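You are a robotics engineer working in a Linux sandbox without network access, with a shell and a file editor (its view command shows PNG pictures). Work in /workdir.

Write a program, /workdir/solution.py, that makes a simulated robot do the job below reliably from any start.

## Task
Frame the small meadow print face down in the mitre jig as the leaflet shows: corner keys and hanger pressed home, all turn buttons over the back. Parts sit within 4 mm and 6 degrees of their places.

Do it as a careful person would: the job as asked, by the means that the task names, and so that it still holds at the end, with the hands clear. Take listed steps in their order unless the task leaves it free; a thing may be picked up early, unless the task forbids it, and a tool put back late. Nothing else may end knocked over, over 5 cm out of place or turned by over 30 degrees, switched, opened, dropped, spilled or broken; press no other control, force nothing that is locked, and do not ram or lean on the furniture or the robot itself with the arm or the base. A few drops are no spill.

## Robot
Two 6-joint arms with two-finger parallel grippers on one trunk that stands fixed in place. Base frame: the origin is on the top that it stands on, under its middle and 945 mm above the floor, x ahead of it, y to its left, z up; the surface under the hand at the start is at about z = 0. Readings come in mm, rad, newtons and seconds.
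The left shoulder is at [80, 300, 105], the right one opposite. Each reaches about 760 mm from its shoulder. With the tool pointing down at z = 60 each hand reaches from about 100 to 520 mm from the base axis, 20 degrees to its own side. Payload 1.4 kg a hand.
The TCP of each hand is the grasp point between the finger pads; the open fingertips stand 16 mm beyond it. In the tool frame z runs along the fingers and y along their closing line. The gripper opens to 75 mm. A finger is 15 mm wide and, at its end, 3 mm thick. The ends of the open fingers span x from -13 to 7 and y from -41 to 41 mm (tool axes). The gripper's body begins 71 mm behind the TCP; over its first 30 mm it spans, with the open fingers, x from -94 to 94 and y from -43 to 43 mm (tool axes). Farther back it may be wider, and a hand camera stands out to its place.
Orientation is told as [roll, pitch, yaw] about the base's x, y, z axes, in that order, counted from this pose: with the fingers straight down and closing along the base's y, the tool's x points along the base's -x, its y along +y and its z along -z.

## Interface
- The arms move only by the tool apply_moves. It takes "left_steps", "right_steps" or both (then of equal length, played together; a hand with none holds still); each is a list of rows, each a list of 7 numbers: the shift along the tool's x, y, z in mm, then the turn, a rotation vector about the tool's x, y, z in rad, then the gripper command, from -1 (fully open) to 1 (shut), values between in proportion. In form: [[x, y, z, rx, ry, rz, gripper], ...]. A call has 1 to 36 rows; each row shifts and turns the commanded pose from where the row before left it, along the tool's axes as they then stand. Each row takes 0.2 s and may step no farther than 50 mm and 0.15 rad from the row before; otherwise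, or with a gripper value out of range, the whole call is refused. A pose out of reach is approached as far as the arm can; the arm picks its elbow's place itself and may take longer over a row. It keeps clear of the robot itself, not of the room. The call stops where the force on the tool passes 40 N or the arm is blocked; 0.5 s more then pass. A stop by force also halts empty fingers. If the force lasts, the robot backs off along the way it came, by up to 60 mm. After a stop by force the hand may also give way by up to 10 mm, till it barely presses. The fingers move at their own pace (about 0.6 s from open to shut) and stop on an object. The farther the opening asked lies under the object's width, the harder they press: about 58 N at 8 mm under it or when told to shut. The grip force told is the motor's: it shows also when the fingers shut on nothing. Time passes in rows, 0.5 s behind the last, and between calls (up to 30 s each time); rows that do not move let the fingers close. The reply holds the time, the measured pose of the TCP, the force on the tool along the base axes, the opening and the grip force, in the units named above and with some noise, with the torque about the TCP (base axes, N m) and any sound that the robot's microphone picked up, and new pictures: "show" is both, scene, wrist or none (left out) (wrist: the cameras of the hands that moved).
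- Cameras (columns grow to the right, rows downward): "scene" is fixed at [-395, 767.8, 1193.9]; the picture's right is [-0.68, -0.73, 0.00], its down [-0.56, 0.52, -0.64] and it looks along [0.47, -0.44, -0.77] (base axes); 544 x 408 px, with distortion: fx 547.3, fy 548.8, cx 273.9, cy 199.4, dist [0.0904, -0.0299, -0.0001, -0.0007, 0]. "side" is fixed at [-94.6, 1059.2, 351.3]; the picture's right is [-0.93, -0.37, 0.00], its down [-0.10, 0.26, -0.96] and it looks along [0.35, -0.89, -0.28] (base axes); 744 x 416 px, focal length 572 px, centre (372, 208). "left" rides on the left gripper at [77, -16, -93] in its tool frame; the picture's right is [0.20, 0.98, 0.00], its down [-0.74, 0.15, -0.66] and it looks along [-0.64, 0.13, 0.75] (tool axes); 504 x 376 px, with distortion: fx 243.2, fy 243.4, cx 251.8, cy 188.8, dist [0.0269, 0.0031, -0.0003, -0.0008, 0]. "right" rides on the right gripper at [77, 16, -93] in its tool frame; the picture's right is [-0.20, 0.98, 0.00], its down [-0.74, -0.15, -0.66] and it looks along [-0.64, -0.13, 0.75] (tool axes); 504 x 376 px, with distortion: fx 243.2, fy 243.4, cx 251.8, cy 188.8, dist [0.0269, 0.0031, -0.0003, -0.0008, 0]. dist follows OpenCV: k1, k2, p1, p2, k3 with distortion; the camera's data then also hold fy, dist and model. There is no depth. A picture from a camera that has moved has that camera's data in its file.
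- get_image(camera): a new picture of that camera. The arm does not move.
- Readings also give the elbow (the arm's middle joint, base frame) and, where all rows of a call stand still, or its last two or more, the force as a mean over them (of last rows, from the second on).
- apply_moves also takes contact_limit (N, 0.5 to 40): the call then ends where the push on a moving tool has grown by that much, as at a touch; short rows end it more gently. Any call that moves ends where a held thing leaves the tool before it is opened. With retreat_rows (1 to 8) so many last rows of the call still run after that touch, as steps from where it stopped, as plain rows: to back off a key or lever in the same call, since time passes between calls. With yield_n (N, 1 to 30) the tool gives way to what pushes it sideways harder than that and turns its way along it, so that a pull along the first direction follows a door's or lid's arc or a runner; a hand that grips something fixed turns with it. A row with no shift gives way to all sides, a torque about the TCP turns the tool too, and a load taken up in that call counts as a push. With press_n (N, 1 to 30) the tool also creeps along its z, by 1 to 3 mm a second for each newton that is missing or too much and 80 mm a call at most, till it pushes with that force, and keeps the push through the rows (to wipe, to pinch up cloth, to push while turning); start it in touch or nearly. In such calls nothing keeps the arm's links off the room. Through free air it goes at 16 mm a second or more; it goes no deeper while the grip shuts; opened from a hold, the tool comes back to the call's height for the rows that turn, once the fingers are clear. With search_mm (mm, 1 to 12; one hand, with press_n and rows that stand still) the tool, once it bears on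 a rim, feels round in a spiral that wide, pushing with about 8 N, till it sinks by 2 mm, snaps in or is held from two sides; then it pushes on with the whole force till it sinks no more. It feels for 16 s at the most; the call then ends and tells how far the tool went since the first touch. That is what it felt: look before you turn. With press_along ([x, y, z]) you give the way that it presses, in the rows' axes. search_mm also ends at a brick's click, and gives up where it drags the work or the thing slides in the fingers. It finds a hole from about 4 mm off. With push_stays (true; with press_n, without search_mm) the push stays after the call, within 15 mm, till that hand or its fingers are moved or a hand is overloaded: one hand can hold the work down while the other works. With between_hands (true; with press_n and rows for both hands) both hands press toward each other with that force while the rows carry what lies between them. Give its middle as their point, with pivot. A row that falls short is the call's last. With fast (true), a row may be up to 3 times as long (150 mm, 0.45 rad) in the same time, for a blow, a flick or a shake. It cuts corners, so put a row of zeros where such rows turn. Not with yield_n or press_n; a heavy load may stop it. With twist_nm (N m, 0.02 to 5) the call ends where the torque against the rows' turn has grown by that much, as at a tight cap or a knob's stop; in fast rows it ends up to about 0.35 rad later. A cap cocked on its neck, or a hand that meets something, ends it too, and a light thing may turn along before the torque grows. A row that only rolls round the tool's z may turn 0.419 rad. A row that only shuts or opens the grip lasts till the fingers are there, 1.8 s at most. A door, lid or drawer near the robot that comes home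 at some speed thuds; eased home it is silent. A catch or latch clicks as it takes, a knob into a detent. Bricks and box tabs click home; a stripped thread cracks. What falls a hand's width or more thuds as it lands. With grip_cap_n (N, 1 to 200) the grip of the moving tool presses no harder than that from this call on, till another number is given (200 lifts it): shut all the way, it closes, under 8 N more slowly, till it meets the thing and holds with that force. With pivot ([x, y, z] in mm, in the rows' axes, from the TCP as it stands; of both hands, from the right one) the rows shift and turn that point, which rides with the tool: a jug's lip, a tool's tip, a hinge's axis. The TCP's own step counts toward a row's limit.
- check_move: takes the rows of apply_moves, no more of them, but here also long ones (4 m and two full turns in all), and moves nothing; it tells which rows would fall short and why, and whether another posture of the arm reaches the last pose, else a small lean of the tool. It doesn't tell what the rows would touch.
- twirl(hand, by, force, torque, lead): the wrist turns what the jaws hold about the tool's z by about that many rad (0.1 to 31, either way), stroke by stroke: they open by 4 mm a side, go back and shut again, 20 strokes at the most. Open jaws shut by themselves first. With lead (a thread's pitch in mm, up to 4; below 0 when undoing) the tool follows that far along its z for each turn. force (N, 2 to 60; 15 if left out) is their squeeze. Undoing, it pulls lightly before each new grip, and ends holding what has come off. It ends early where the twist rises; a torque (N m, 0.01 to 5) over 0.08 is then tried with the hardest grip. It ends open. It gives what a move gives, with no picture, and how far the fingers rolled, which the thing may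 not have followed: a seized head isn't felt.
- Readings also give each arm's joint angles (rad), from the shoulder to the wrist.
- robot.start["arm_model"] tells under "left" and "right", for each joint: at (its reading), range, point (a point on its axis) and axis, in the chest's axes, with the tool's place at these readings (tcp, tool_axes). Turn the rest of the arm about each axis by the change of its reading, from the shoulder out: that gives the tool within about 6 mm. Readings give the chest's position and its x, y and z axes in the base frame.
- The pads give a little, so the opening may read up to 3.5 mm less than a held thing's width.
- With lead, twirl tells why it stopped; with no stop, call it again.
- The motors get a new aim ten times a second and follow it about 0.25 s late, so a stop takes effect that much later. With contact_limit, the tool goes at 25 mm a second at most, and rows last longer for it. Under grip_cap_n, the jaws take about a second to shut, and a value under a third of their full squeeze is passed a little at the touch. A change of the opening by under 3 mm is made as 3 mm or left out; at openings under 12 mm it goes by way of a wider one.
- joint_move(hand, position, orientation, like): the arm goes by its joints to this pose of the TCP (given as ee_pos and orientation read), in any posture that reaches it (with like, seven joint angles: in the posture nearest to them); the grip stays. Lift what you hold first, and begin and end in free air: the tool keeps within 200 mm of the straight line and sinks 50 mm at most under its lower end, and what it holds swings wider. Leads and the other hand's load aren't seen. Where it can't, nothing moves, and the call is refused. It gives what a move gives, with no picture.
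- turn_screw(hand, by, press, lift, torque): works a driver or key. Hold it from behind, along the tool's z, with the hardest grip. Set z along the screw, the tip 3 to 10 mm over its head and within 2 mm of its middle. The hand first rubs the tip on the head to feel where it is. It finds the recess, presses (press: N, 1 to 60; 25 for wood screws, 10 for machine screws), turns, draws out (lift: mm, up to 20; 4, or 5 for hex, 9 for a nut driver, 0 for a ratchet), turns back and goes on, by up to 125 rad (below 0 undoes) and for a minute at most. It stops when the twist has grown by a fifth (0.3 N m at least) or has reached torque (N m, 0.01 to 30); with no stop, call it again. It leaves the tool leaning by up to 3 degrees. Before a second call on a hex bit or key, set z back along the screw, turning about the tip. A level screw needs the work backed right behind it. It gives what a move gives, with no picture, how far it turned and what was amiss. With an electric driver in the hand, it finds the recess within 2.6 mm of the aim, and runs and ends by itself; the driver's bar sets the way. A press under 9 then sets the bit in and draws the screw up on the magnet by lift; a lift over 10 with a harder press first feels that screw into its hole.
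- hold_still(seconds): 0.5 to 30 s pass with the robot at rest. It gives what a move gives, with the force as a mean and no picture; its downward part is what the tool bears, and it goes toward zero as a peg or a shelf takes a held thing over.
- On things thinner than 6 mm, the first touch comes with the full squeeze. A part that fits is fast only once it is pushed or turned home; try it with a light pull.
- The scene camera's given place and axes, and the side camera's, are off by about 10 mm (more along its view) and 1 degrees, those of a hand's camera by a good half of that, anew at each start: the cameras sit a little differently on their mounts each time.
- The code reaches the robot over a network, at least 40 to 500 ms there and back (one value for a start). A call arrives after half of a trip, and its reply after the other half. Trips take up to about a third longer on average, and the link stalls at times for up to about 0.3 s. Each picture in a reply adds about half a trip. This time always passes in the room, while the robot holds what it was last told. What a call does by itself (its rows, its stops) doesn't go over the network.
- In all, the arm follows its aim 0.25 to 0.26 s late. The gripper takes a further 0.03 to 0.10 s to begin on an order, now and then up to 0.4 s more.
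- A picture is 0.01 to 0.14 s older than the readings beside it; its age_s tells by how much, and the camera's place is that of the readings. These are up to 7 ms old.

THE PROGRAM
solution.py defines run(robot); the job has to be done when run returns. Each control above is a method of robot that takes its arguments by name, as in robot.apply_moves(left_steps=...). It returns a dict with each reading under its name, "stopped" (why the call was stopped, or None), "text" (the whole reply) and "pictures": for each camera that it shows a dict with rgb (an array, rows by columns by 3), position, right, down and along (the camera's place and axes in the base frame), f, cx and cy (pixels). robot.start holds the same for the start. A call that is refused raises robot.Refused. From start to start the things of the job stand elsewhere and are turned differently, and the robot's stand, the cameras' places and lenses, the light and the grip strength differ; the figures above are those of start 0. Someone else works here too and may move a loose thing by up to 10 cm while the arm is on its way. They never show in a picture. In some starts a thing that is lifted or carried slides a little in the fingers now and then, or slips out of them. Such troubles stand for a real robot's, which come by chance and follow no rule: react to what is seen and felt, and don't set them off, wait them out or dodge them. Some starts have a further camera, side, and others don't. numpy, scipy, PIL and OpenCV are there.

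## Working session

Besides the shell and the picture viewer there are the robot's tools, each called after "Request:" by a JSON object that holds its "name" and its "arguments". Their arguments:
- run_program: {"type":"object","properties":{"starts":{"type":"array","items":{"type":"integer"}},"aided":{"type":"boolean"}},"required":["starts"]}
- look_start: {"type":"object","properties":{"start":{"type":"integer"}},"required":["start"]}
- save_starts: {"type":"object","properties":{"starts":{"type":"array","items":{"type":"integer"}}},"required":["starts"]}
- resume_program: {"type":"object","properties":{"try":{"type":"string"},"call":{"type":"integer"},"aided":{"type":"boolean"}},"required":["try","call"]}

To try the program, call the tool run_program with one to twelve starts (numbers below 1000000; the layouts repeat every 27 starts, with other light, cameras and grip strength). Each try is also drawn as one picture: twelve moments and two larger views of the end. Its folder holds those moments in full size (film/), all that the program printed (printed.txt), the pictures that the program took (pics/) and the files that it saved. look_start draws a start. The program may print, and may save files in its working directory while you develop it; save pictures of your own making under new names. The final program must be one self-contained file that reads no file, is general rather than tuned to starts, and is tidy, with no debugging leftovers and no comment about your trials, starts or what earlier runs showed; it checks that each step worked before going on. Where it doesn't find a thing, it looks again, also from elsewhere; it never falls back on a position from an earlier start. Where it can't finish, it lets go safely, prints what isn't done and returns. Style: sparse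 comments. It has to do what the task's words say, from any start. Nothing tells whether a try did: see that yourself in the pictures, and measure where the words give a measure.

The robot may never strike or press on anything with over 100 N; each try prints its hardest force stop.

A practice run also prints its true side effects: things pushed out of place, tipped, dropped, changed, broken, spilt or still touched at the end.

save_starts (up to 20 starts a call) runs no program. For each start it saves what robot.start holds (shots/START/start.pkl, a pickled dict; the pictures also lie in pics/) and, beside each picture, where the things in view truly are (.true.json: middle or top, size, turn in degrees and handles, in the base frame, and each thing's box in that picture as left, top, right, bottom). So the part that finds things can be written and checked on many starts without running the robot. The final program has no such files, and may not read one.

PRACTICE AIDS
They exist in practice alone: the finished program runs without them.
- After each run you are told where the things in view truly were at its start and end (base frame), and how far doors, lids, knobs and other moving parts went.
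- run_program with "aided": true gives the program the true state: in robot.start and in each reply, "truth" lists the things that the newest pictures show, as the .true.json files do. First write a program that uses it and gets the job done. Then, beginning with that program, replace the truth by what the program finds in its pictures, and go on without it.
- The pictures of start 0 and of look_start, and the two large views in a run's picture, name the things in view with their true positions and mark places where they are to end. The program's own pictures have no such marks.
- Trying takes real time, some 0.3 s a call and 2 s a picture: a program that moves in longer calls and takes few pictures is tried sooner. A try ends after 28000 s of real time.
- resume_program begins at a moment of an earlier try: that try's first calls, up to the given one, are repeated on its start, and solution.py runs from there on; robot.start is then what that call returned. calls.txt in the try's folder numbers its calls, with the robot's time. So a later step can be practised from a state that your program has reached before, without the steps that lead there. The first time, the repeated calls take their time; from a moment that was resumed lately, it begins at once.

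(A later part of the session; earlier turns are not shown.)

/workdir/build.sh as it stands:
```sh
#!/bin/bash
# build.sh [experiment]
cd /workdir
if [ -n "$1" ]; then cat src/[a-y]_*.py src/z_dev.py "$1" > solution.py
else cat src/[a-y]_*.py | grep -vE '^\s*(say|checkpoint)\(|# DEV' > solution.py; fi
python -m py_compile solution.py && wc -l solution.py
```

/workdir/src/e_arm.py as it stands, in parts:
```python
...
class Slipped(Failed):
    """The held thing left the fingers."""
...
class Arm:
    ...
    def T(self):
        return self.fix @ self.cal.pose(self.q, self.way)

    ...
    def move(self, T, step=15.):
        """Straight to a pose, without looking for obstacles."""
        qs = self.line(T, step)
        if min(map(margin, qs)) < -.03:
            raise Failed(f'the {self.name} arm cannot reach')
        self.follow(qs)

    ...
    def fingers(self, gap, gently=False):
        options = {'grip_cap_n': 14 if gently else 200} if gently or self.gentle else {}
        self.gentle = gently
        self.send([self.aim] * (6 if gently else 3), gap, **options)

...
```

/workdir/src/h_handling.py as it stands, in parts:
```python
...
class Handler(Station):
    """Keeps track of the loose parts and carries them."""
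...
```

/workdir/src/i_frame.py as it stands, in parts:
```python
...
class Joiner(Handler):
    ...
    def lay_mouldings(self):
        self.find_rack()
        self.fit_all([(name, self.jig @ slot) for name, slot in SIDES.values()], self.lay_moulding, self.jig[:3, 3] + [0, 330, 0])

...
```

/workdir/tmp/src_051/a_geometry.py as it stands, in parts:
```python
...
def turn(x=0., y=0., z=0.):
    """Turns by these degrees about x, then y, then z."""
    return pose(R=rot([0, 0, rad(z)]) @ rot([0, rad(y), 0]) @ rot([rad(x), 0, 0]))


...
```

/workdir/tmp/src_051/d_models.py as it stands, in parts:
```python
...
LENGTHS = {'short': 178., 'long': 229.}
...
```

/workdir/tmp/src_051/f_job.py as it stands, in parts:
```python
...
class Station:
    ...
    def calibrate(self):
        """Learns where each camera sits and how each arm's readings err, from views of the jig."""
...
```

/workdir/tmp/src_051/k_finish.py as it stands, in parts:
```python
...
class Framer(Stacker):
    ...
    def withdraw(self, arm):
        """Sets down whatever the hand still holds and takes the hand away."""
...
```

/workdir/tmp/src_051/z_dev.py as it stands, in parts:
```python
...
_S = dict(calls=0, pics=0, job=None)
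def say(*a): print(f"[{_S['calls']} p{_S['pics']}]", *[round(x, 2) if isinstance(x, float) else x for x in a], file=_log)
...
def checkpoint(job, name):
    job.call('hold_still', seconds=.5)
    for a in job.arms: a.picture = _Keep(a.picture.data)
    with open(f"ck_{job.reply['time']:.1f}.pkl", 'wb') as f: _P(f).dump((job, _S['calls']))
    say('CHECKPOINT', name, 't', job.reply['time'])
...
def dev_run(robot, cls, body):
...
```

```bash
cd /workdir && cat src/k_finish.py src/z_dev.py dev/full.py; cat src/f_job.py
```

```text
# ---------------------------------------------------------------- buttons and hanger

class Framer(Stacker):
    """Closes the back and mounts the hanger."""

    def find_button(self, pic, pivot, expected):
        """A button's pivot and its angle from the moulding, or None if the picture does not show it."""
        starts = [pivot @ turn(z=a) for a in sorted(range(0, 111, 15), key=lambda a: abs(a - expected))]
        fit = best_fit([pic], BUTTON, starts, [1, 1, .3, 0, 0, 12], (5, 3, 2, 2))
        say('button', fit.share, fit.count, tw(inv(pivot) @ fit.T))
        if fit.share > .6 and fit.count > 15:
            angle = yaw_of(inv(pivot) @ fit.T)
            return fit.T @ turn(z=-angle), angle

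    def sweep(self, pivot, angle):
        """The arm and the grip on a button's tab that turn it farthest towards square, with the angle reached."""
        options, angles = [], np.linspace(angle, 90, 13)
        for arm, heading, pitch in itertools.product(self.arms, (0, 180), (0, 12, -12, 25)):
            G = grasp(14, 0, 4, heading, pitch)
            spare = np.minimum.accumulate([min(margin(arm.joints(shift(z=z) @ pivot @ turn(z=a) @ G)) for z in (0, 35)) for a in angles])
            n = (spare > .05).sum()
            if n > 3:
                options.append((n - abs(pitch) / 20 + min(spare[n - 1], .3), arm, G, angles[n - 1]))
        if not options:
            raise Failed('a turn button is out of reach')
        return max(options, key=lambda option: option[0])[1:]

    def swing(self, arm, pivot, G, angle, end):
        """Grips a button's tab and takes it round; gives the angle that it should have now."""
        tool = pivot @ turn(z=angle) @ G
        arm.gap = 16
        with suppress(Short):
            arm.move(shift(z=13) @ tool)
            arm.settle(shift(z=13) @ tool, 1.5, 3, 1.5, tries=3)
            arm.move(tool, 5)
            arm.settle(tool, 1, 1, 1.5, tries=4)
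            arm.fingers(0)
            say('tab', arm.name, arm.opening, angle, end, tw(inv(tool) @ arm.T), arm.force)
            if 1 < arm.opening < 5:
                arm.follow([arm.joints(pivot @ turn(z=a) @ G) for a in np.linspace(angle, end, int(abs(end - angle) / 5) + 2)], False)
                arm.settle(pivot @ turn(z=end) @ G, 2, 2, 1.2, tries=3)
                say('turned', arm.opening, tw(inv(pivot @ turn(z=end) @ G) @ arm.T), arm.force)
                angle = end
        arm.fingers(16)
        arm.move(shift(z=32) @ pivot @ turn(z=angle) @ G)
        return angle

    def turn_button(self, pivot, angle):
        for _ in range(7):
            arm, G, end = self.sweep(pivot, angle)
            arm.gap = OPEN
            arm.travel(shift(z=32) @ pivot @ turn(z=angle) @ G)
            found = self.find_button(self.look(arm), pivot, angle) or self.find_button(arm.view(pivot[:3, 3], 150), pivot, angle)
            if found:
                at, angle = found
                if abs(angle - 90) < 4:
                    return
                distance, twisted = apart(arm.T, shift(z=32) @ pivot @ turn(z=angle) @ G)
                if distance < 12 and twisted < 9:
                    angle = self.swing(arm, at, G, angle, end)
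        raise Failed('a turn button could not be turned')

    def turn_buttons(self, expected=0.):
        for side, (name, slot) in SIDES.items():
            for x in PIVOTS[name]:
                pivot = self.jig @ slot @ shift(x, 2, DEPTH)
                self.turn_button(pivot, expected)
                self.obstacles[f'{side} button {x}'] = box(pivot, -5, 5, -5, 22, 0, 14)

    def find_post(self, arm, pic, goal):
        T = self.post(pic, [(HANGER, arm.T @ arm.hold)])
        return goal if T is None else pose(T[:3, 3], goal[:3, :3])

    def press_hanger(self, arm, goal):
        thing = arm.load
        goal = self.insert(arm, self.find_post(arm, arm.picture, goal), self.find_post, 5.5, 2.5, 24)
        arm.push(18)
        self.let_go(arm, goal)
        self.stand_back(arm, thing)
        say('hanger', self.snapped, tw(inv(goal) @ thing.T))
        askew = abs(yaw_of(inv(self.jig) @ thing.T))
        if not self.snapped and askew < 3 and apart(goal, thing.T)[0] < 6:
            top = app(goal, (0, 0, 9))
            arm = self.point_at(top)[0]
            self.press_home(arm, top)
            self.stand_back(arm, thing)
            say('hanger', self.snapped, tw(inv(goal) @ thing.T))
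        return self.snapped

    def mount_hanger(self):
        self.fit_all([('hanger', self.jig @ shift(POST_AT, 0, DEPTH))], self.press_hanger, self.jig[:3, 3] + [-40, -300, 0])
        if any(thing.placed and abs(yaw_of(inv(self.jig) @ thing.T)) > 6 for thing in self.named('hanger')):
            raise Failed('the hanger sits askew')
        self.turn_buttons(90.)

    def withdraw(self, arm):
        """Sets down whatever the hand still holds and takes the hand away."""
        for _ in range(2):
            with suppress(Failed):
                if arm.load:
                    drop = next(d for d in range(0, 900, 3) if arm.room(shift(z=-d) @ arm.T, skip=('low', 'unseen')) < 0)
                    arm.move(shift(z=-drop) @ arm.T)
                    arm.fingers(arm.load.kind.width + 20)
                    arm.load = None
                if arm.clearance(arm.q, other=False) < 5:
                    arm.move(arm.T @ shift(z=-45))
            arm.park()


def run(robot):
    job = Framer(robot)
    steps = {'finding the jig': job.calibrate, 'mouldings': job.lay_mouldings, 'corner keys': job.set_keys,
             'sheets': job.lay_sheets, 'turn buttons': job.turn_buttons, 'hanger': job.mount_hanger}
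    try:
        for name in list(steps):
            steps[name]()
            del steps[name]
        print('The print is framed.')
    except Exception as trouble:
        print(f'Stopped: {trouble}. Not done: {", ".join(steps)}.')
    for arm in job.arms:
        try:
            job.withdraw(arm)
        except Exception as trouble:
            print(f'The {arm.name} hand could not be taken away: {trouble}.')
# ---------------------------------------------------------------- development harness
import pickle, glob, os, io, traceback, time as _time
np.set_printoptions(precision=2, suppress=True, linewidth=170)
_log = open('log.txt', 'w', buffering=1)
_S = dict(calls=0, pics=0, job=None)
def say(*a): print(f"[{_S['calls']} p{_S['pics']}]", *[round(x, 2) if isinstance(x, float) else x for x in a], file=_log)
def tw(T): return untwist(T) * [1, 1, 1, 57.3, 57.3, 57.3]
class _Proxy:
    def __init__(s, r): s.r = r; s.start = r.start; s.Refused = r.Refused
    def __getattr__(s, n):
        f = getattr(s.r, n)
        def g(**k):
            _S['calls'] += 1
            try: r = f(**k)
            except s.Refused as e:
                say('REFUSED', n, e); raise
            odd = {a: b for a, b in r.items() if b and not any(w in a for w in ('ee_pos', 'orientation', 'force', 'torque', 'opening', 'joint', 'elbow', 'chest', 'text', 'time', 'pictures', 'truth', 'head'))}
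            if odd: say('ODD', n, {a: b for a, b in k.items() if 'steps' not in a}, str(odd)[:400])
            return r
        return g
_look = Arm.look
def _logged_look(self):
    pic = _look(self); _S['pics'] += 1
    if _S['pics'] > _S.get('most', 999): raise RuntimeError('too many pictures')
    d = dict(pic.data); d['rgb'] = cv2.imencode('.png', d['rgb'])[1]
    with open('pics.pkl', 'ab') as f: pickle.dump((_S['pics'], self.side, d, pic.mount, pic.opening, pic.T, self.q, self.way), f)
    return pic
Arm.look = _logged_look
class _Keep:
    def __init__(s, data): s.data = data
class _P(pickle.Pickler):
    def persistent_id(s, o):
        if isinstance(o, _Proxy): return 'robot'
        if isinstance(o, type) and globals().get(o.__name__) is o and o.__module__ == _P.__module__: return o.__name__
        if isinstance(o, Kind): return ('kind', o.name)
def checkpoint(job, name):
    job.call('hold_still', seconds=.5)
    for a in job.arms: a.picture = _Keep(a.picture.data)
    with open(f"ck_{job.reply['time']:.1f}.pkl", 'wb') as f: _P(f).dump((job, _S['calls']))
    say('CHECKPOINT', name, 't', job.reply['time'])
def restore(robot):
    def load(p):
        u = pickle.Unpickler(open(p, 'rb')); u.persistent_load = lambda k: robot if k == 'robot' else KINDS[k[1]] if isinstance(k, tuple) else globals().get(k)
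        return u.load()
    if 'FROM' in globals():
        job, n = load('/workdir/runs/' + FROM); job.call('hold_still', seconds=.5)
        for a in job.arms: a.aim, a.aim_known = a.read, False
        return job
    for p in sorted(glob.glob("/workdir/runs/*/ck_*.pkl"))[::-1]:
        if abs(float(p.split('ck_')[1][:-4]) - robot.start['time']) > 2.5: continue
        job, n = load(p)
        if 'left_ee_pos' not in robot.start or norm(np.array(job.reply['left_ee_pos']) - robot.start['left_ee_pos']) + norm(np.array(job.reply['right_ee_pos']) - robot.start['right_ee_pos']) < 2:
            _S['calls'] = n; say('restored', p); return job
    raise RuntimeError('no checkpoint at %s' % robot.start['time'])
def dev_run(robot, cls, body):
    robot = _Proxy(robot); t = _time.time(); c = _time.process_time()
    job = restore(robot) if robot.start['time'] > 0 else cls(robot)
    _S['job'] = job
    try: body(job)
    except Exception:
        say(traceback.format_exc()); print(traceback.format_exc().strip().split(chr(10))[-1][-100:])
    say('END real', _time.time() - t, 'cpu', _time.process_time() - c)
def body(job):
    _S['most'] = _S['pics'] + 200
    steps = ['calibrate', 'lay_mouldings', 'set_keys', 'lay_sheets', 'turn_buttons', 'mount_hanger']
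    job.done = getattr(job, 'done', [])
    try:
        for name in steps:
            if name in job.done: continue
            getattr(job, name)(); job.done.append(name); checkpoint(job, name)
        print('DONE')
    finally:
        say('leaving'); say(traceback.format_exc())
        for arm in job.arms: job.withdraw(arm)
def run(robot): dev_run(robot, Framer, body)
# ---------------------------------------------------------------- the job

class Station:
    """The robot, the jig and what stands around them."""

    def __init__(self, robot):
        self.robot, self.reply, self.calibrated, self.snapped = robot, robot.start, False, False
        self.random = np.random.default_rng(0)
        self.left, self.right = Arm(self, 'left'), Arm(self, 'right')
        self.arms = self.left, self.right
        room = np.eye(4)
        self.obstacles = {'bench': box(room, -300, 900, -1200, 1200, -100, 0), 'wall': box(room, 640, 900, -1200, 1200, 0, 900),
                          'leaflet': box(room, 430, 640, -330, 380, 0, 150), 'unseen': box(room, 230, 640, -700, 700, 0, 135)}

    def call(self, name, **arguments):
        reply = getattr(self.robot, name)(**arguments)
        self.snapped |= 'snap' in (reply.get('heard') or '')
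        if 'left_ee_pos' in reply:
            self.reply = reply
            for arm in self.arms:
                arm.update(reply)
        return reply

    def look(self, arm):
        return arm.look()

    def spot_jig(self, pic):
        """The jig's fit in a picture, starting from its arrow, which points away from the robot."""
        best = None
        for blob in pic.blobs('yellow', 120):
            P = pic.on_level(blob, JIG_LEVEL + PLATE_TOP)
            middle = P.mean(0)
            around = pic.read('blue', middle + np.array(ring(circle(45), 0)))
            if (around > .5).sum() < 9:
                continue
            for yaw in range(-80, 81, 20):
                T = flat(middle[0], middle[1], JIG_LEVEL, yaw)
                probes = app(T, ring([(22, 0), (3, 18), (3, -18), (-22, 0), (-12, 20), (-12, -20), (22, 17), (22, -17)], PLATE_TOP))
                if np.nansum((pic.read('yellow', probes) - .5) * np.repeat([1, -1], 4)) > 2.4:
                    fit = Fit([pic], JIG, T, [20, 20, 25, 6, 6, 10], (25, 16, 10, 6, 3, 2))
                    best = fit if best is None or fit.count > best.count else best
        return best if best and best.share > .6 and best.count > 150 else None

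    def find_jig(self):
        for arm in self.arms:
            arm.lift(50)
        for arm in self.arms:
            arm.park()
        for y, arm in itertools.product((60, -60, 180), self.arms):
            fit = self.spot_jig(arm.view((300, y * arm.side, 0), 360, -60 * arm.side, 15))
            if fit:
                return flat(*fit.T[:2, 3], JIG_LEVEL, yaw_of(fit.T))
        raise Failed('the jig was not found')

    def set_jig(self, J):
        self.jig = J
        self.obstacles['jig'] = box(J, -108, 108, -135, 135, -JIG_LEVEL, 0)
        self.obstacles['plate'] = box(J, -58, 58, -84, 84, 0, PLATE_TOP)
        for a, b in itertools.product((1, -1), repeat=2):
            self.obstacles[f'side block {a} {b}'] = box(J, a * 90, a * 104, b * 70, b * 129, 0, 10)
            self.obstacles[f'end block {a} {b}'] = box(J, a * 45, a * 104, b * 115, b * 129, 0, 10)
            self.obstacles[f'lug {b}'] = box(J, -12, 12, b * 135, b * 156, -JIG_LEVEL, -4)
        self.set_leaflet(J @ shift(125, 0, -JIG_LEVEL), 260)

    def set_leaflet(self, T, half):
        self.obstacles['leaflet'] = box(T @ turn(y=30), -5, 200, -half, half, 0, 310)

    def find_leaflet(self, pics):
        starts = [self.jig @ shift(138, y, -JIG_LEVEL) for y in (0, 28, -28, 56, -56)]
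        fit = best_fit(pics, LEAFLET.among(starts[0], [(JIG, self.jig)]), starts, [10, 20, 0, 0, 0, 3], (25, 16, 10, 6, 3, 2), .6)
        say('leaflet', fit.share, tw(inv(self.jig) @ fit.T))
        if fit.share > .42:
            self.set_leaflet(fit.T, 212)

    def calibration_poses(self, arm, count):
        """Well spread views of the jig."""
        poses = []
        for _ in range(3000):
            heading, tilt, roll, distance = self.random.uniform((-115, -15, -25, 185), (115, 50, 25, 260))
            T = arm.viewpoint(self.jig[:3, 3], distance, arm.heading_to(self.jig[:3, 3]) + heading, tilt, roll)
            if margin(arm.joints(T)) > .1 and arm.room(T) > 25:
                poses.append(T)
            if len(poses) == 150:
                break
        if len(poses) < count:
            raise Failed(f'the {arm.name} arm has no room over the jig')
        Q = np.array([arm.joints(T) for T in poses]) * [3, 2, 2, 1.5, 1.5, 1]
        chosen = [int(norm(Q - Q.mean(0), axis=1).argmin())]
        while len(chosen) < count:
            chosen.append(int(norm(Q[:, None] - Q[chosen], axis=2).min(1).argmax()))
        return [poses[i] for i in sorted(chosen, key=lambda i: Q[i, 5])]

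    def calibrate(self):
        """Learns where each camera sits and how each arm's readings err, from views of the jig."""
        rough = self.find_jig()
        self.set_jig(rough)
        self.obstacles['unseen'] = box(rough, -70, 340, -800, -165, -JIG_LEVEL, 123)
        self.obstacles['low'] = box(np.eye(4), 0, 640, -700, 750, 0, 30)
        views, pics, x = [], [], np.zeros(63)
        for arm in self.arms:
            arm.other.park()
            shots = []
            for i, T in enumerate(self.calibration_poses(arm, 9)):
                arm.gap = (OPEN, 45)[i % 2]
                arm.travel(T)
                shots.append((arm.look(), arm.q, arm.way))
            arm.mount, share = fit_mount([s[0] for s in shots], arm.side)
            for pic, q, way in shots:
                pic = Picture(pic.data, arm.mount, pic.opening, arm.cal.pose(q, way) @ arm.mount)
                fit = self.spot_jig(pic)
                if fit:
                    views.append((arm.side, q, way, arm.mount @ inv(pic.T) @ fit.T))
                    pics.append(pic)
            if share < .5 or sum(v[0] == arm.side for v in views) < 5:
                raise Failed(f'the {arm.name} camera could not be calibrated')
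            for _ in range(2):
                x, cals, J = fit_calibration(views, rough, x)
            self.left.cal, self.right.cal = cals[1], cals[-1]
            self.set_jig(J)
            arm.gap = OPEN
            arm.park()
        for pic, (*_, seen) in zip(pics, views):
            pic.T = self.jig @ inv(seen) @ pic.mount
        self.find_leaflet(pics)
        self.calibrated = True
```

```bash
cd /workdir && cat > dev/x54.py <<'EOF'
_pick = Handler.pick
_drops = Counter()
def _dropping(self, arm, thing, i):
    ok = _pick(self, arm, thing, i)
    n = sum(t.placed for t in self.things)
    if ok and not thing.doubtful and thing.kind.name in LENGTHS and _drops[n] < 1 and n % 2 == _S['par']:
        _drops[n] += 1
        a = _S['rng'].choice([-50, -45, 45, 50])
        with suppress(Failed): arm.move(arm.T @ turn(x=a))
        say('DROP', thing.kind.name, a, arm.T[:3, 3]); arm.fingers(60)
        raise Slipped('dropped')
    return ok
Handler.pick = _dropping
def body(job):
    _S['most'] = 130; _S['rng'] = np.random.default_rng(int(abs(job.reply['left_ee_pos'][0]) * 10)); _S['par'] = _S['rng'].integers(2)
    job.calibrate(); checkpoint(job, 'cal')
    try: job.lay_mouldings(); print('laid')
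    finally:
        for arm in job.arms: job.withdraw(arm)
def run(robot): dev_run(robot, Framer, body)
EOF
./build.sh dev/x54.py; cat src/g_things.py
```

```text
2382 solution.py
# ---------------------------------------------------------------- finding the loose parts

class Kind:
    """A sort of part: its looks, its extent, and its grasps; the rough ones only get it out of a tight spot."""

    def __init__(self, name, shape, extent, balls, width, grasps, rough=(), turns=(0,)):
        self.name, self.shape, self.extent, self.balls, self.width, self.turns = name, shape, extent, balls, width, turns
        self.grasps, self.exact = [*grasps, *rough], len(grasps)


class Thing:
    def __init__(self, kind, T, score=0., doubtful=False):
        self.kind, self.T, self.score, self.placed = kind, T, score, False
        self.doubtful = doubtful  # it may have fallen over

    def box(self):
        return box(self.T, *self.kind.extent)

    @property
    def middle(self):
        return inv(self.box()[0])[:3, 3]

    def distance(self, p):
        return box_gaps(np.array([[*p, 0]]), [self.box()])[0]


def grasp(x, y, z, heading, pitch, roll=0.):
    """Tool pose on a part, with the fingers' lowest corner at height z."""
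    return downward((x, y, z + 5.7 * abs(np.sin(rad(pitch)))), heading, pitch) @ turn(x=roll) @ shift(z=-TIP)


def rough_grasps(z):
    return [(2 + abs(pitch) / 15 + 3 * (heading % 90 > 0), grasp(0, 0, z, heading, pitch))
            for heading in range(0, 360, 18) for pitch in (0, 18, 35, 50, -20)]


def moulding_kind(name):
    half = LENGTHS[name] / 2
    balls = np.vstack([beads([(14 - half, 0, 11), (half - 14, 0, 11)], 15, 14), beads([(3 - half, -12, 11), (half - 3, -12, 11)], 5, 60)])
    grasps = [(abs(x) / 20 + (pitch / 14) ** 2, grasp(x, -3, 10.5, heading, pitch))
              for x in (0, 22, -22, 40, -40) for heading in (0, 180) for pitch in (0, 12, 25, 40, -10)]
    rough = [(4 + abs(x) / 30 + pitch / 15 + abs(roll) / 5, grasp(x, -3, 9, heading, pitch, roll))
             for x in (half - 27, 0, 27 - half) for heading in (0, 180) for pitch in (0, 20, 35, 46) for roll in (0, 16, -16)]
    return Kind(name, MOULDINGS[name], (-half, half, -15, 15, 0, DEPTH), balls, 24., grasps, rough)


def fallen_moulding(thing):
    """A moulding on its side as a sort of its own, held by face and back, and the frame of that lie, with y towards its face."""
    kind, half, side = thing.kind, thing.kind.extent[1], np.sign(thing.T[2, 1])
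    excess = max(0, np.degrees(np.arcsin(-thing.T[2, 2])) - 26)  # the closing fingers turn it by this much
    lie = shift(z=DEPTH / 2) @ turn(x=-(90 + excess) * side) @ flat(0, 0, -15, 90 - 90 * side)
    grasps = [(abs(pitch) / 12, grasp(x * side, 0, 13, heading, pitch))
              for x in ((8,) if kind.name == 'long' else (-28, 44)) for heading in (0, 180) for pitch in (0, 12, 25, 38, -10)]
    shape, balls = Shape().join(kind.shape, inv(lie)), moved(inv(lie), kind.balls)
    return Kind(kind.name, shape, (-half, half, -11, 11, 0, 30), balls, DEPTH, grasps), thing.T @ lie


def fallen_key(thing):
    """The same for a key, which is held along the axis that it has to turn about; y points to its foot, unless that is on top."""
    foot = thing.T[:3, 1] if thing.T[2, 2] < -.7 else -thing.T[:3, 2]
    T = flat(*thing.middle, np.degrees(np.arctan2(-foot[0], foot[1])))
    x, y, z = abs(T[:3, :3].T @ thing.T[:3, :3]) @ (10, 5.5, 8)
    T = T @ shift(z=-z)
    grasps = [(0, grasp(0, y - 5, 2, heading, pitch)) for heading, pitch in ((90, 42), (-90, -35))]
    shape, balls = Shape().join(KEY, inv(T) @ thing.T), moved(inv(T) @ thing.T, thing.kind.balls)
    return Kind('key', shape, (-x, x, -y, y, 0, 2 * z), balls, 2 * x, grasps, rough_grasps(2)), T


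def edge_grasp(name, x, y, direction):
    """Tool pose that pinches a sheet at this point of its edge, the fingers pointing this way in its plane."""
    return flat(x, y, THICKNESS[name] / 2, direction) @ pose(R=np.array([[0., 0, 1], [-1, 0, 0], [0, -1, 0]])) @ shift(z=BITE - TIP)


def sheet_kind(name):
    w, h = SHEET
    outline = ring(rect(-w, w, -h, h, 6), 1)
    balls = np.vstack([beads(outline + outline[:1], 8, 20), beads([(0, -45, 1), (0, 45, 1)], 8, 50)])
    grasps = [(abs(y + 35) / 40 + pitch / 15 + max(0, 2 * pitch + .6 * y - 35) / 3, edge_grasp(name, w, y, 180 + pitch))
              for y in (-76, -62, -35, -22) for pitch in (0, 12, 22, 30, 38, 44, 50)]
    return Kind(name, SHEETS[name], (-w, w, -h, h, 0, THICKNESS[name]), balls, THICKNESS[name], grasps)


BITE = 17.
SMALL = 'key', 'hanger'
KINDS = {name: moulding_kind(name) for name in LENGTHS} | {name: sheet_kind(name) for name in THICKNESS}
KINDS['key'] = Kind('key', KEY, (-10, 10, -6, 6, 0, 16), beads([(-5, 0, 7), (5, 0, 7)], 7, 10), 20.,
                    [(abs(pitch) / 10, grasp(0, 0, 8, heading, pitch)) for heading in (90, -90) for pitch in (0, 10, 22, 35, -10)],
                    rough_grasps(6), (0, 180))
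KINDS['hanger'] = Kind('hanger', HANGER, (-9, 28, -9, 9, 0, 9), beads([(0, 0, 7), (20, 0, 7)], 8, 10), 18.,
                       [((pitch / 10) ** 2, grasp(0, 0, 1, 0, pitch)) for pitch in (0, 10, 20, 30, -10)], rough_grasps(3))


def lying(T, level):
    return flat(T[0, 3], T[1, 3], level, yaw_of(T))


def tipped(T):
    return T[2, 2] < .7


def resting(shape, turned):
    """Pose of a shape that lies on the ground, turned like this."""
    points = app(turned, shape.edges[:, 0])
    body = points[shape.kinds == shape.kinds[0]]
    return shift(*-(body.min(0) + body.max(0))[:2] / 2, -points[:, 2].min()) @ turned


def spot_mouldings(pics, jig, placed, fallen, cell=2.5):
    """Loose mouldings in these pictures: a match of their footprints in a view from above, then of their outlines."""
    X, Y = np.meshgrid(np.arange(-40, 660, cell), np.arange(-720, 880, cell), indexing='ij')
    on_jig = (abs(app(inv(jig), np.stack([X, Y, X * 0], -1))[..., :2]) < [108, 135]).all(-1)
    level, total, count = on_jig * (JIG_LEVEL + PLATE_TOP), np.zeros(X.shape), np.zeros(X.shape)
    for pic in pics:
        seen = np.minimum(*[pic.read('solid', np.stack([X, Y, level + z], -1)) for z in (3, 18)])
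        weight = ~np.isnan(seen) / (1 + (np.hypot(X - pic.T[0, 3], Y - pic.T[1, 3]) / 200) ** 4)
        total, count = total + weight * np.nan_to_num(seen - .5), count + weight
    top = (total / (count + .01)).astype(np.float32)
    u, v = np.meshgrid(*[np.arange(-56, 57) * cell] * 2, indexing='ij')
    guesses = []
    for name, length in LENGTHS.items():
        scores = []
        for yaw in rad(np.arange(0, 180, 4)):
            along, across = abs(u * np.cos(yaw) + v * np.sin(yaw)) - length / 2, abs(v * np.cos(yaw) - u * np.sin(yaw))
            parts = (along < -20) & (across < 9), (along < -20) & (across > 18) & (across < 26), (along > 0) & (along < 18) & (across < 12)
            kernel = sum(w * part / part.sum() for w, part in zip((1.2, -.5, -.3), parts))
            scores.append(cv2.filter2D(top, -1, kernel.astype(np.float32), borderType=cv2.BORDER_CONSTANT))
        best, yaws = np.max(scores, 0), np.argmax(scores, 0) * 4.
        for i, j in np.argwhere((best > .42) & (best == cv2.dilate(best, np.ones((9, 9))))):
            guesses.append((best[i, j], KINDS[name], flat(X[i, j], Y[i, j], level[i, j], yaws[i, j])))
    found = list(placed)
    for _, kind, T in sorted(guesses, key=lambda g: -g[0])[:24]:
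        if any(thing.distance(T[:3, 3]) < 3 for thing in found):
            continue
        others = [(thing.kind.shape, thing.T) for thing in found]
        near = sorted((pic for pic in pics if pic.pixels(app(T, [(x, 0, 10) for x in (-80, -40, 0, 40, 80)]))[1].sum() > 1),
                      key=lambda pic: norm(pic.T[:3, 3] - T[:3, 3]))[:3]
        lies = [shift(y=3)] + [resting(kind.shape, turn(x=roll)) for roll in (90, 142, -113) if fallen]
        for slack in [(6, 4, 6)] if T[2, 3] else [(1, .5, .5), (6, 4, 6)][:1 + fallen]:
            fit = max((Fit(near, kind.shape.among(S, others), S, [10, 5, *slack, 4], (10, 6, 4, 2))
                       for lie in lies for S in (T @ lie, T @ turn(z=180) @ lie)), key=lambda fit: fit.share)
            fit = best_fit(near, kind.shape.among(fit.T, others), [fit.T @ shift(x) for x in (0, 6, -6)], [5, 2, *slack, 1], good=.7)
            if fit.share > .62:
                break
        beyond = app(fit.T, [[(a * (kind.extent[1] + 6), -6, z) for z in (2, 11, 20)] for a in (1, -1)])
        ends = np.any([pic.read('solid', beyond) < .2 for pic in pics], (0, 2)) | [any(t.distance(p) < 4 for t in placed) for p in beyond[:, 0]]
        if fit.share > (.62 if tipped(fit.T) else .5) and fit.count > 60 and ends.all():
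            found.append(Thing(kind, fit.T if T[2, 3] or fallen else lying(fit.T, 0), fit.share * fit.count ** .5, tipped(fit.T)))
    return found[len(placed):]


def brass_patches(pic, ground):
    """Middles of the brass-coloured patches that are about as large as a key or a hanger."""
    for blob in pic.blobs('brass', 25):
        level = ground(pic, blob.mean(0))
        if level is not None:
            middle = pic.on_level(blob.mean(0), level + 7)
            distance = norm(middle - pic.T[:3, 3])
            if distance < 560 and 80 < len(blob) * (distance / pic.f[0]) ** 2 / norm(pic.ray(blob.mean(0))) ** 3 < 1000:
                yield middle


def small_fits(pic, middle, fallen):
    """Fit, sort and lie of the keys and hangers whose silhouettes match this patch best."""
    level, r = middle[2] - 7, int(30 * pic.f[0] / app(inv(pic.T), middle)[2])
    uv = (pic.pixels(middle[None])[0].round() + np.stack(np.meshgrid(*[np.arange(-r, r + 1, 1 + r // 25)] * 2), -1)).reshape(-1, 2)
    uv = uv[(uv >= 0).all(1) & (uv < pic.size).all(1)]
    uv = uv[grab(pic.hidden, uv) < .5]
    labels = grab(cv2.connectedComponents((pic.maps['brass'] > .5).astype(np.uint8))[1].astype(np.float32), uv)
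    close = norm(uv - pic.pixels(middle[None])[0], axis=1) < .35 * r
    D, brass = pic.ray(uv), np.isin(labels, labels[close]) & (labels > 0)
    lies = [(KINDS[name], np.eye(4)) for name in SMALL]
    lies += [(KINDS['key'], resting(KEY, turned)) for turned in (turn(x=90), turn(y=90)) if fallen]
    guesses = []
    for kind, lie in lies:
        shape = Shape().join(kind.shape, lie)
        for yaw in range(0, 360 // len(kind.turns), 12):
            T = flat(middle[0], middle[1], level, yaw) @ shift(-np.mean(kind.extent[:2]) * .7)
            inside = shape.seen_material(inv(pic.T) @ T, D) != 'none'
            guesses.append(((inside & brass).sum() / ((inside | brass).sum() + 1), shape, T, kind, lie))
    return [(Fit([pic], shape, T, [4, 4, .5, .5, .5, 12], (5, 3, 2, 2)), kind, lie)
            for overlap, shape, T, kind, lie in sorted(guesses, key=lambda g: -g[0])[:3 * len(lies)] if overlap > .5]


def spot_small(pic, middle, fallen):
    """The key or hanger that makes this patch; None if neither does."""
    fits = small_fits(pic, middle, fallen)
    if fits:
        fit, kind, lie = max(fits, key=lambda f: f[0].share)
        if fit.share > .7 and fit.count > 14:
            return Thing(kind, lying(fit.T, middle[2] - 7) @ lie, fit.share * fit.count ** .5, fallen and kind.name == 'key')


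def examine_key(pics, middle):
    """The key that makes this patch in the last of some close pictures; its chamfer tells its foot from its head."""
    options = []
    for fit, kind, lie in small_fits(pics[-1], middle, True):
        for lie in (lie, lie @ shift(z=16) @ turn(x=180)) if kind.name == 'key' else ():
            fits = [Fit([pic], Shape().join(KEY, lie), fit.T, [3, 3, 2, .5, .5, 3], (4, 3, 2, 2)) for pic in pics]
            options.append((np.mean([fit.closeness for fit in fits]) - .02 * tipped(lie), lying(fits[-1].T, middle[2] - 7) @ lie))
    score, T = max(options, key=lambda option: option[0], default=(0, None))
    say('examined', sorted([(round(s, 2), T[2, 2].round()) for s, T in options])[-5:])
    return Thing(KINDS['key'], T, 99., tipped(T)) if score > .4 else None


def rack_shape(names):
    shape = Shape().join(HOLDER)
    for name in set(names) - {'glazing'}:
        shape.join(SHEETS[name], in_rack(name))
    return shape


def spot_rack(pic, names):
    """Fit of the rack with these sheets in it, from the best match of its brown parts."""
    shape, best, guesses = rack_shape(names), None, []
    for blob in sorted(pic.blobs('solid', 350), key=len, reverse=True):
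        guess = pic.on_level(blob.mean(0), 35)
        if 200 < guess[0] < 640 and all(norm(guess - other) > 110 for other in guesses):
            guesses.append(guess)
    for guess in guesses[:2]:
        middle, r = pic.pixels(np.array([[*guess[:2], 50.]]))[0][0], int(190 * pic.f[0] / norm(pic.T[:3, 3] - guess))
        uv = (middle + np.stack(np.meshgrid(*[np.arange(-r, r, max(3, r // 22))] * 2), -1)).reshape(-1, 2)
        uv = uv[(uv >= 0).all(1) & (uv < pic.size).all(1)]
        uv = uv[grab(pic.hidden, uv) < .5] if len(uv) else uv
        if len(uv) < 200:
            continue
        D, brown = pic.ray(uv), grab(pic.maps['solid'], uv)

        def score(v):
            seen = shape.seen_material(inv(pic.T) @ flat(v[0], v[1], 0, v[2]), D)
            return np.where((seen == 'holder') | (seen == 'back'), brown - .45, -.2 * brown * (seen != 'none')).sum()

        starts = [np.array([guess[0] + x, guess[1] + y, yaw]) for x in (-50, 0, 50) for y in range(-90, 91, 18) for yaw in (-30, -15, 0, 15, 30)]
        for v in sorted(starts, key=score)[-3:]:
            for step in 16, 8, 8, 4, 4, 2:
                v = max((v + np.array(d) * [1.5, .7, .5] * step for d in itertools.product((0, -1, 1), repeat=3)), key=score)
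            fit = Fit([pic], shape, flat(v[0], v[1], 0, v[2]), [6, 6, 2, .4, .4, 3], (9, 6, 4, 3, 2))
            best = fit if best is None or fit.count * fit.share > best.count * best.share else best
    return best if best and best.share > .55 and best.count > 150 else None
```

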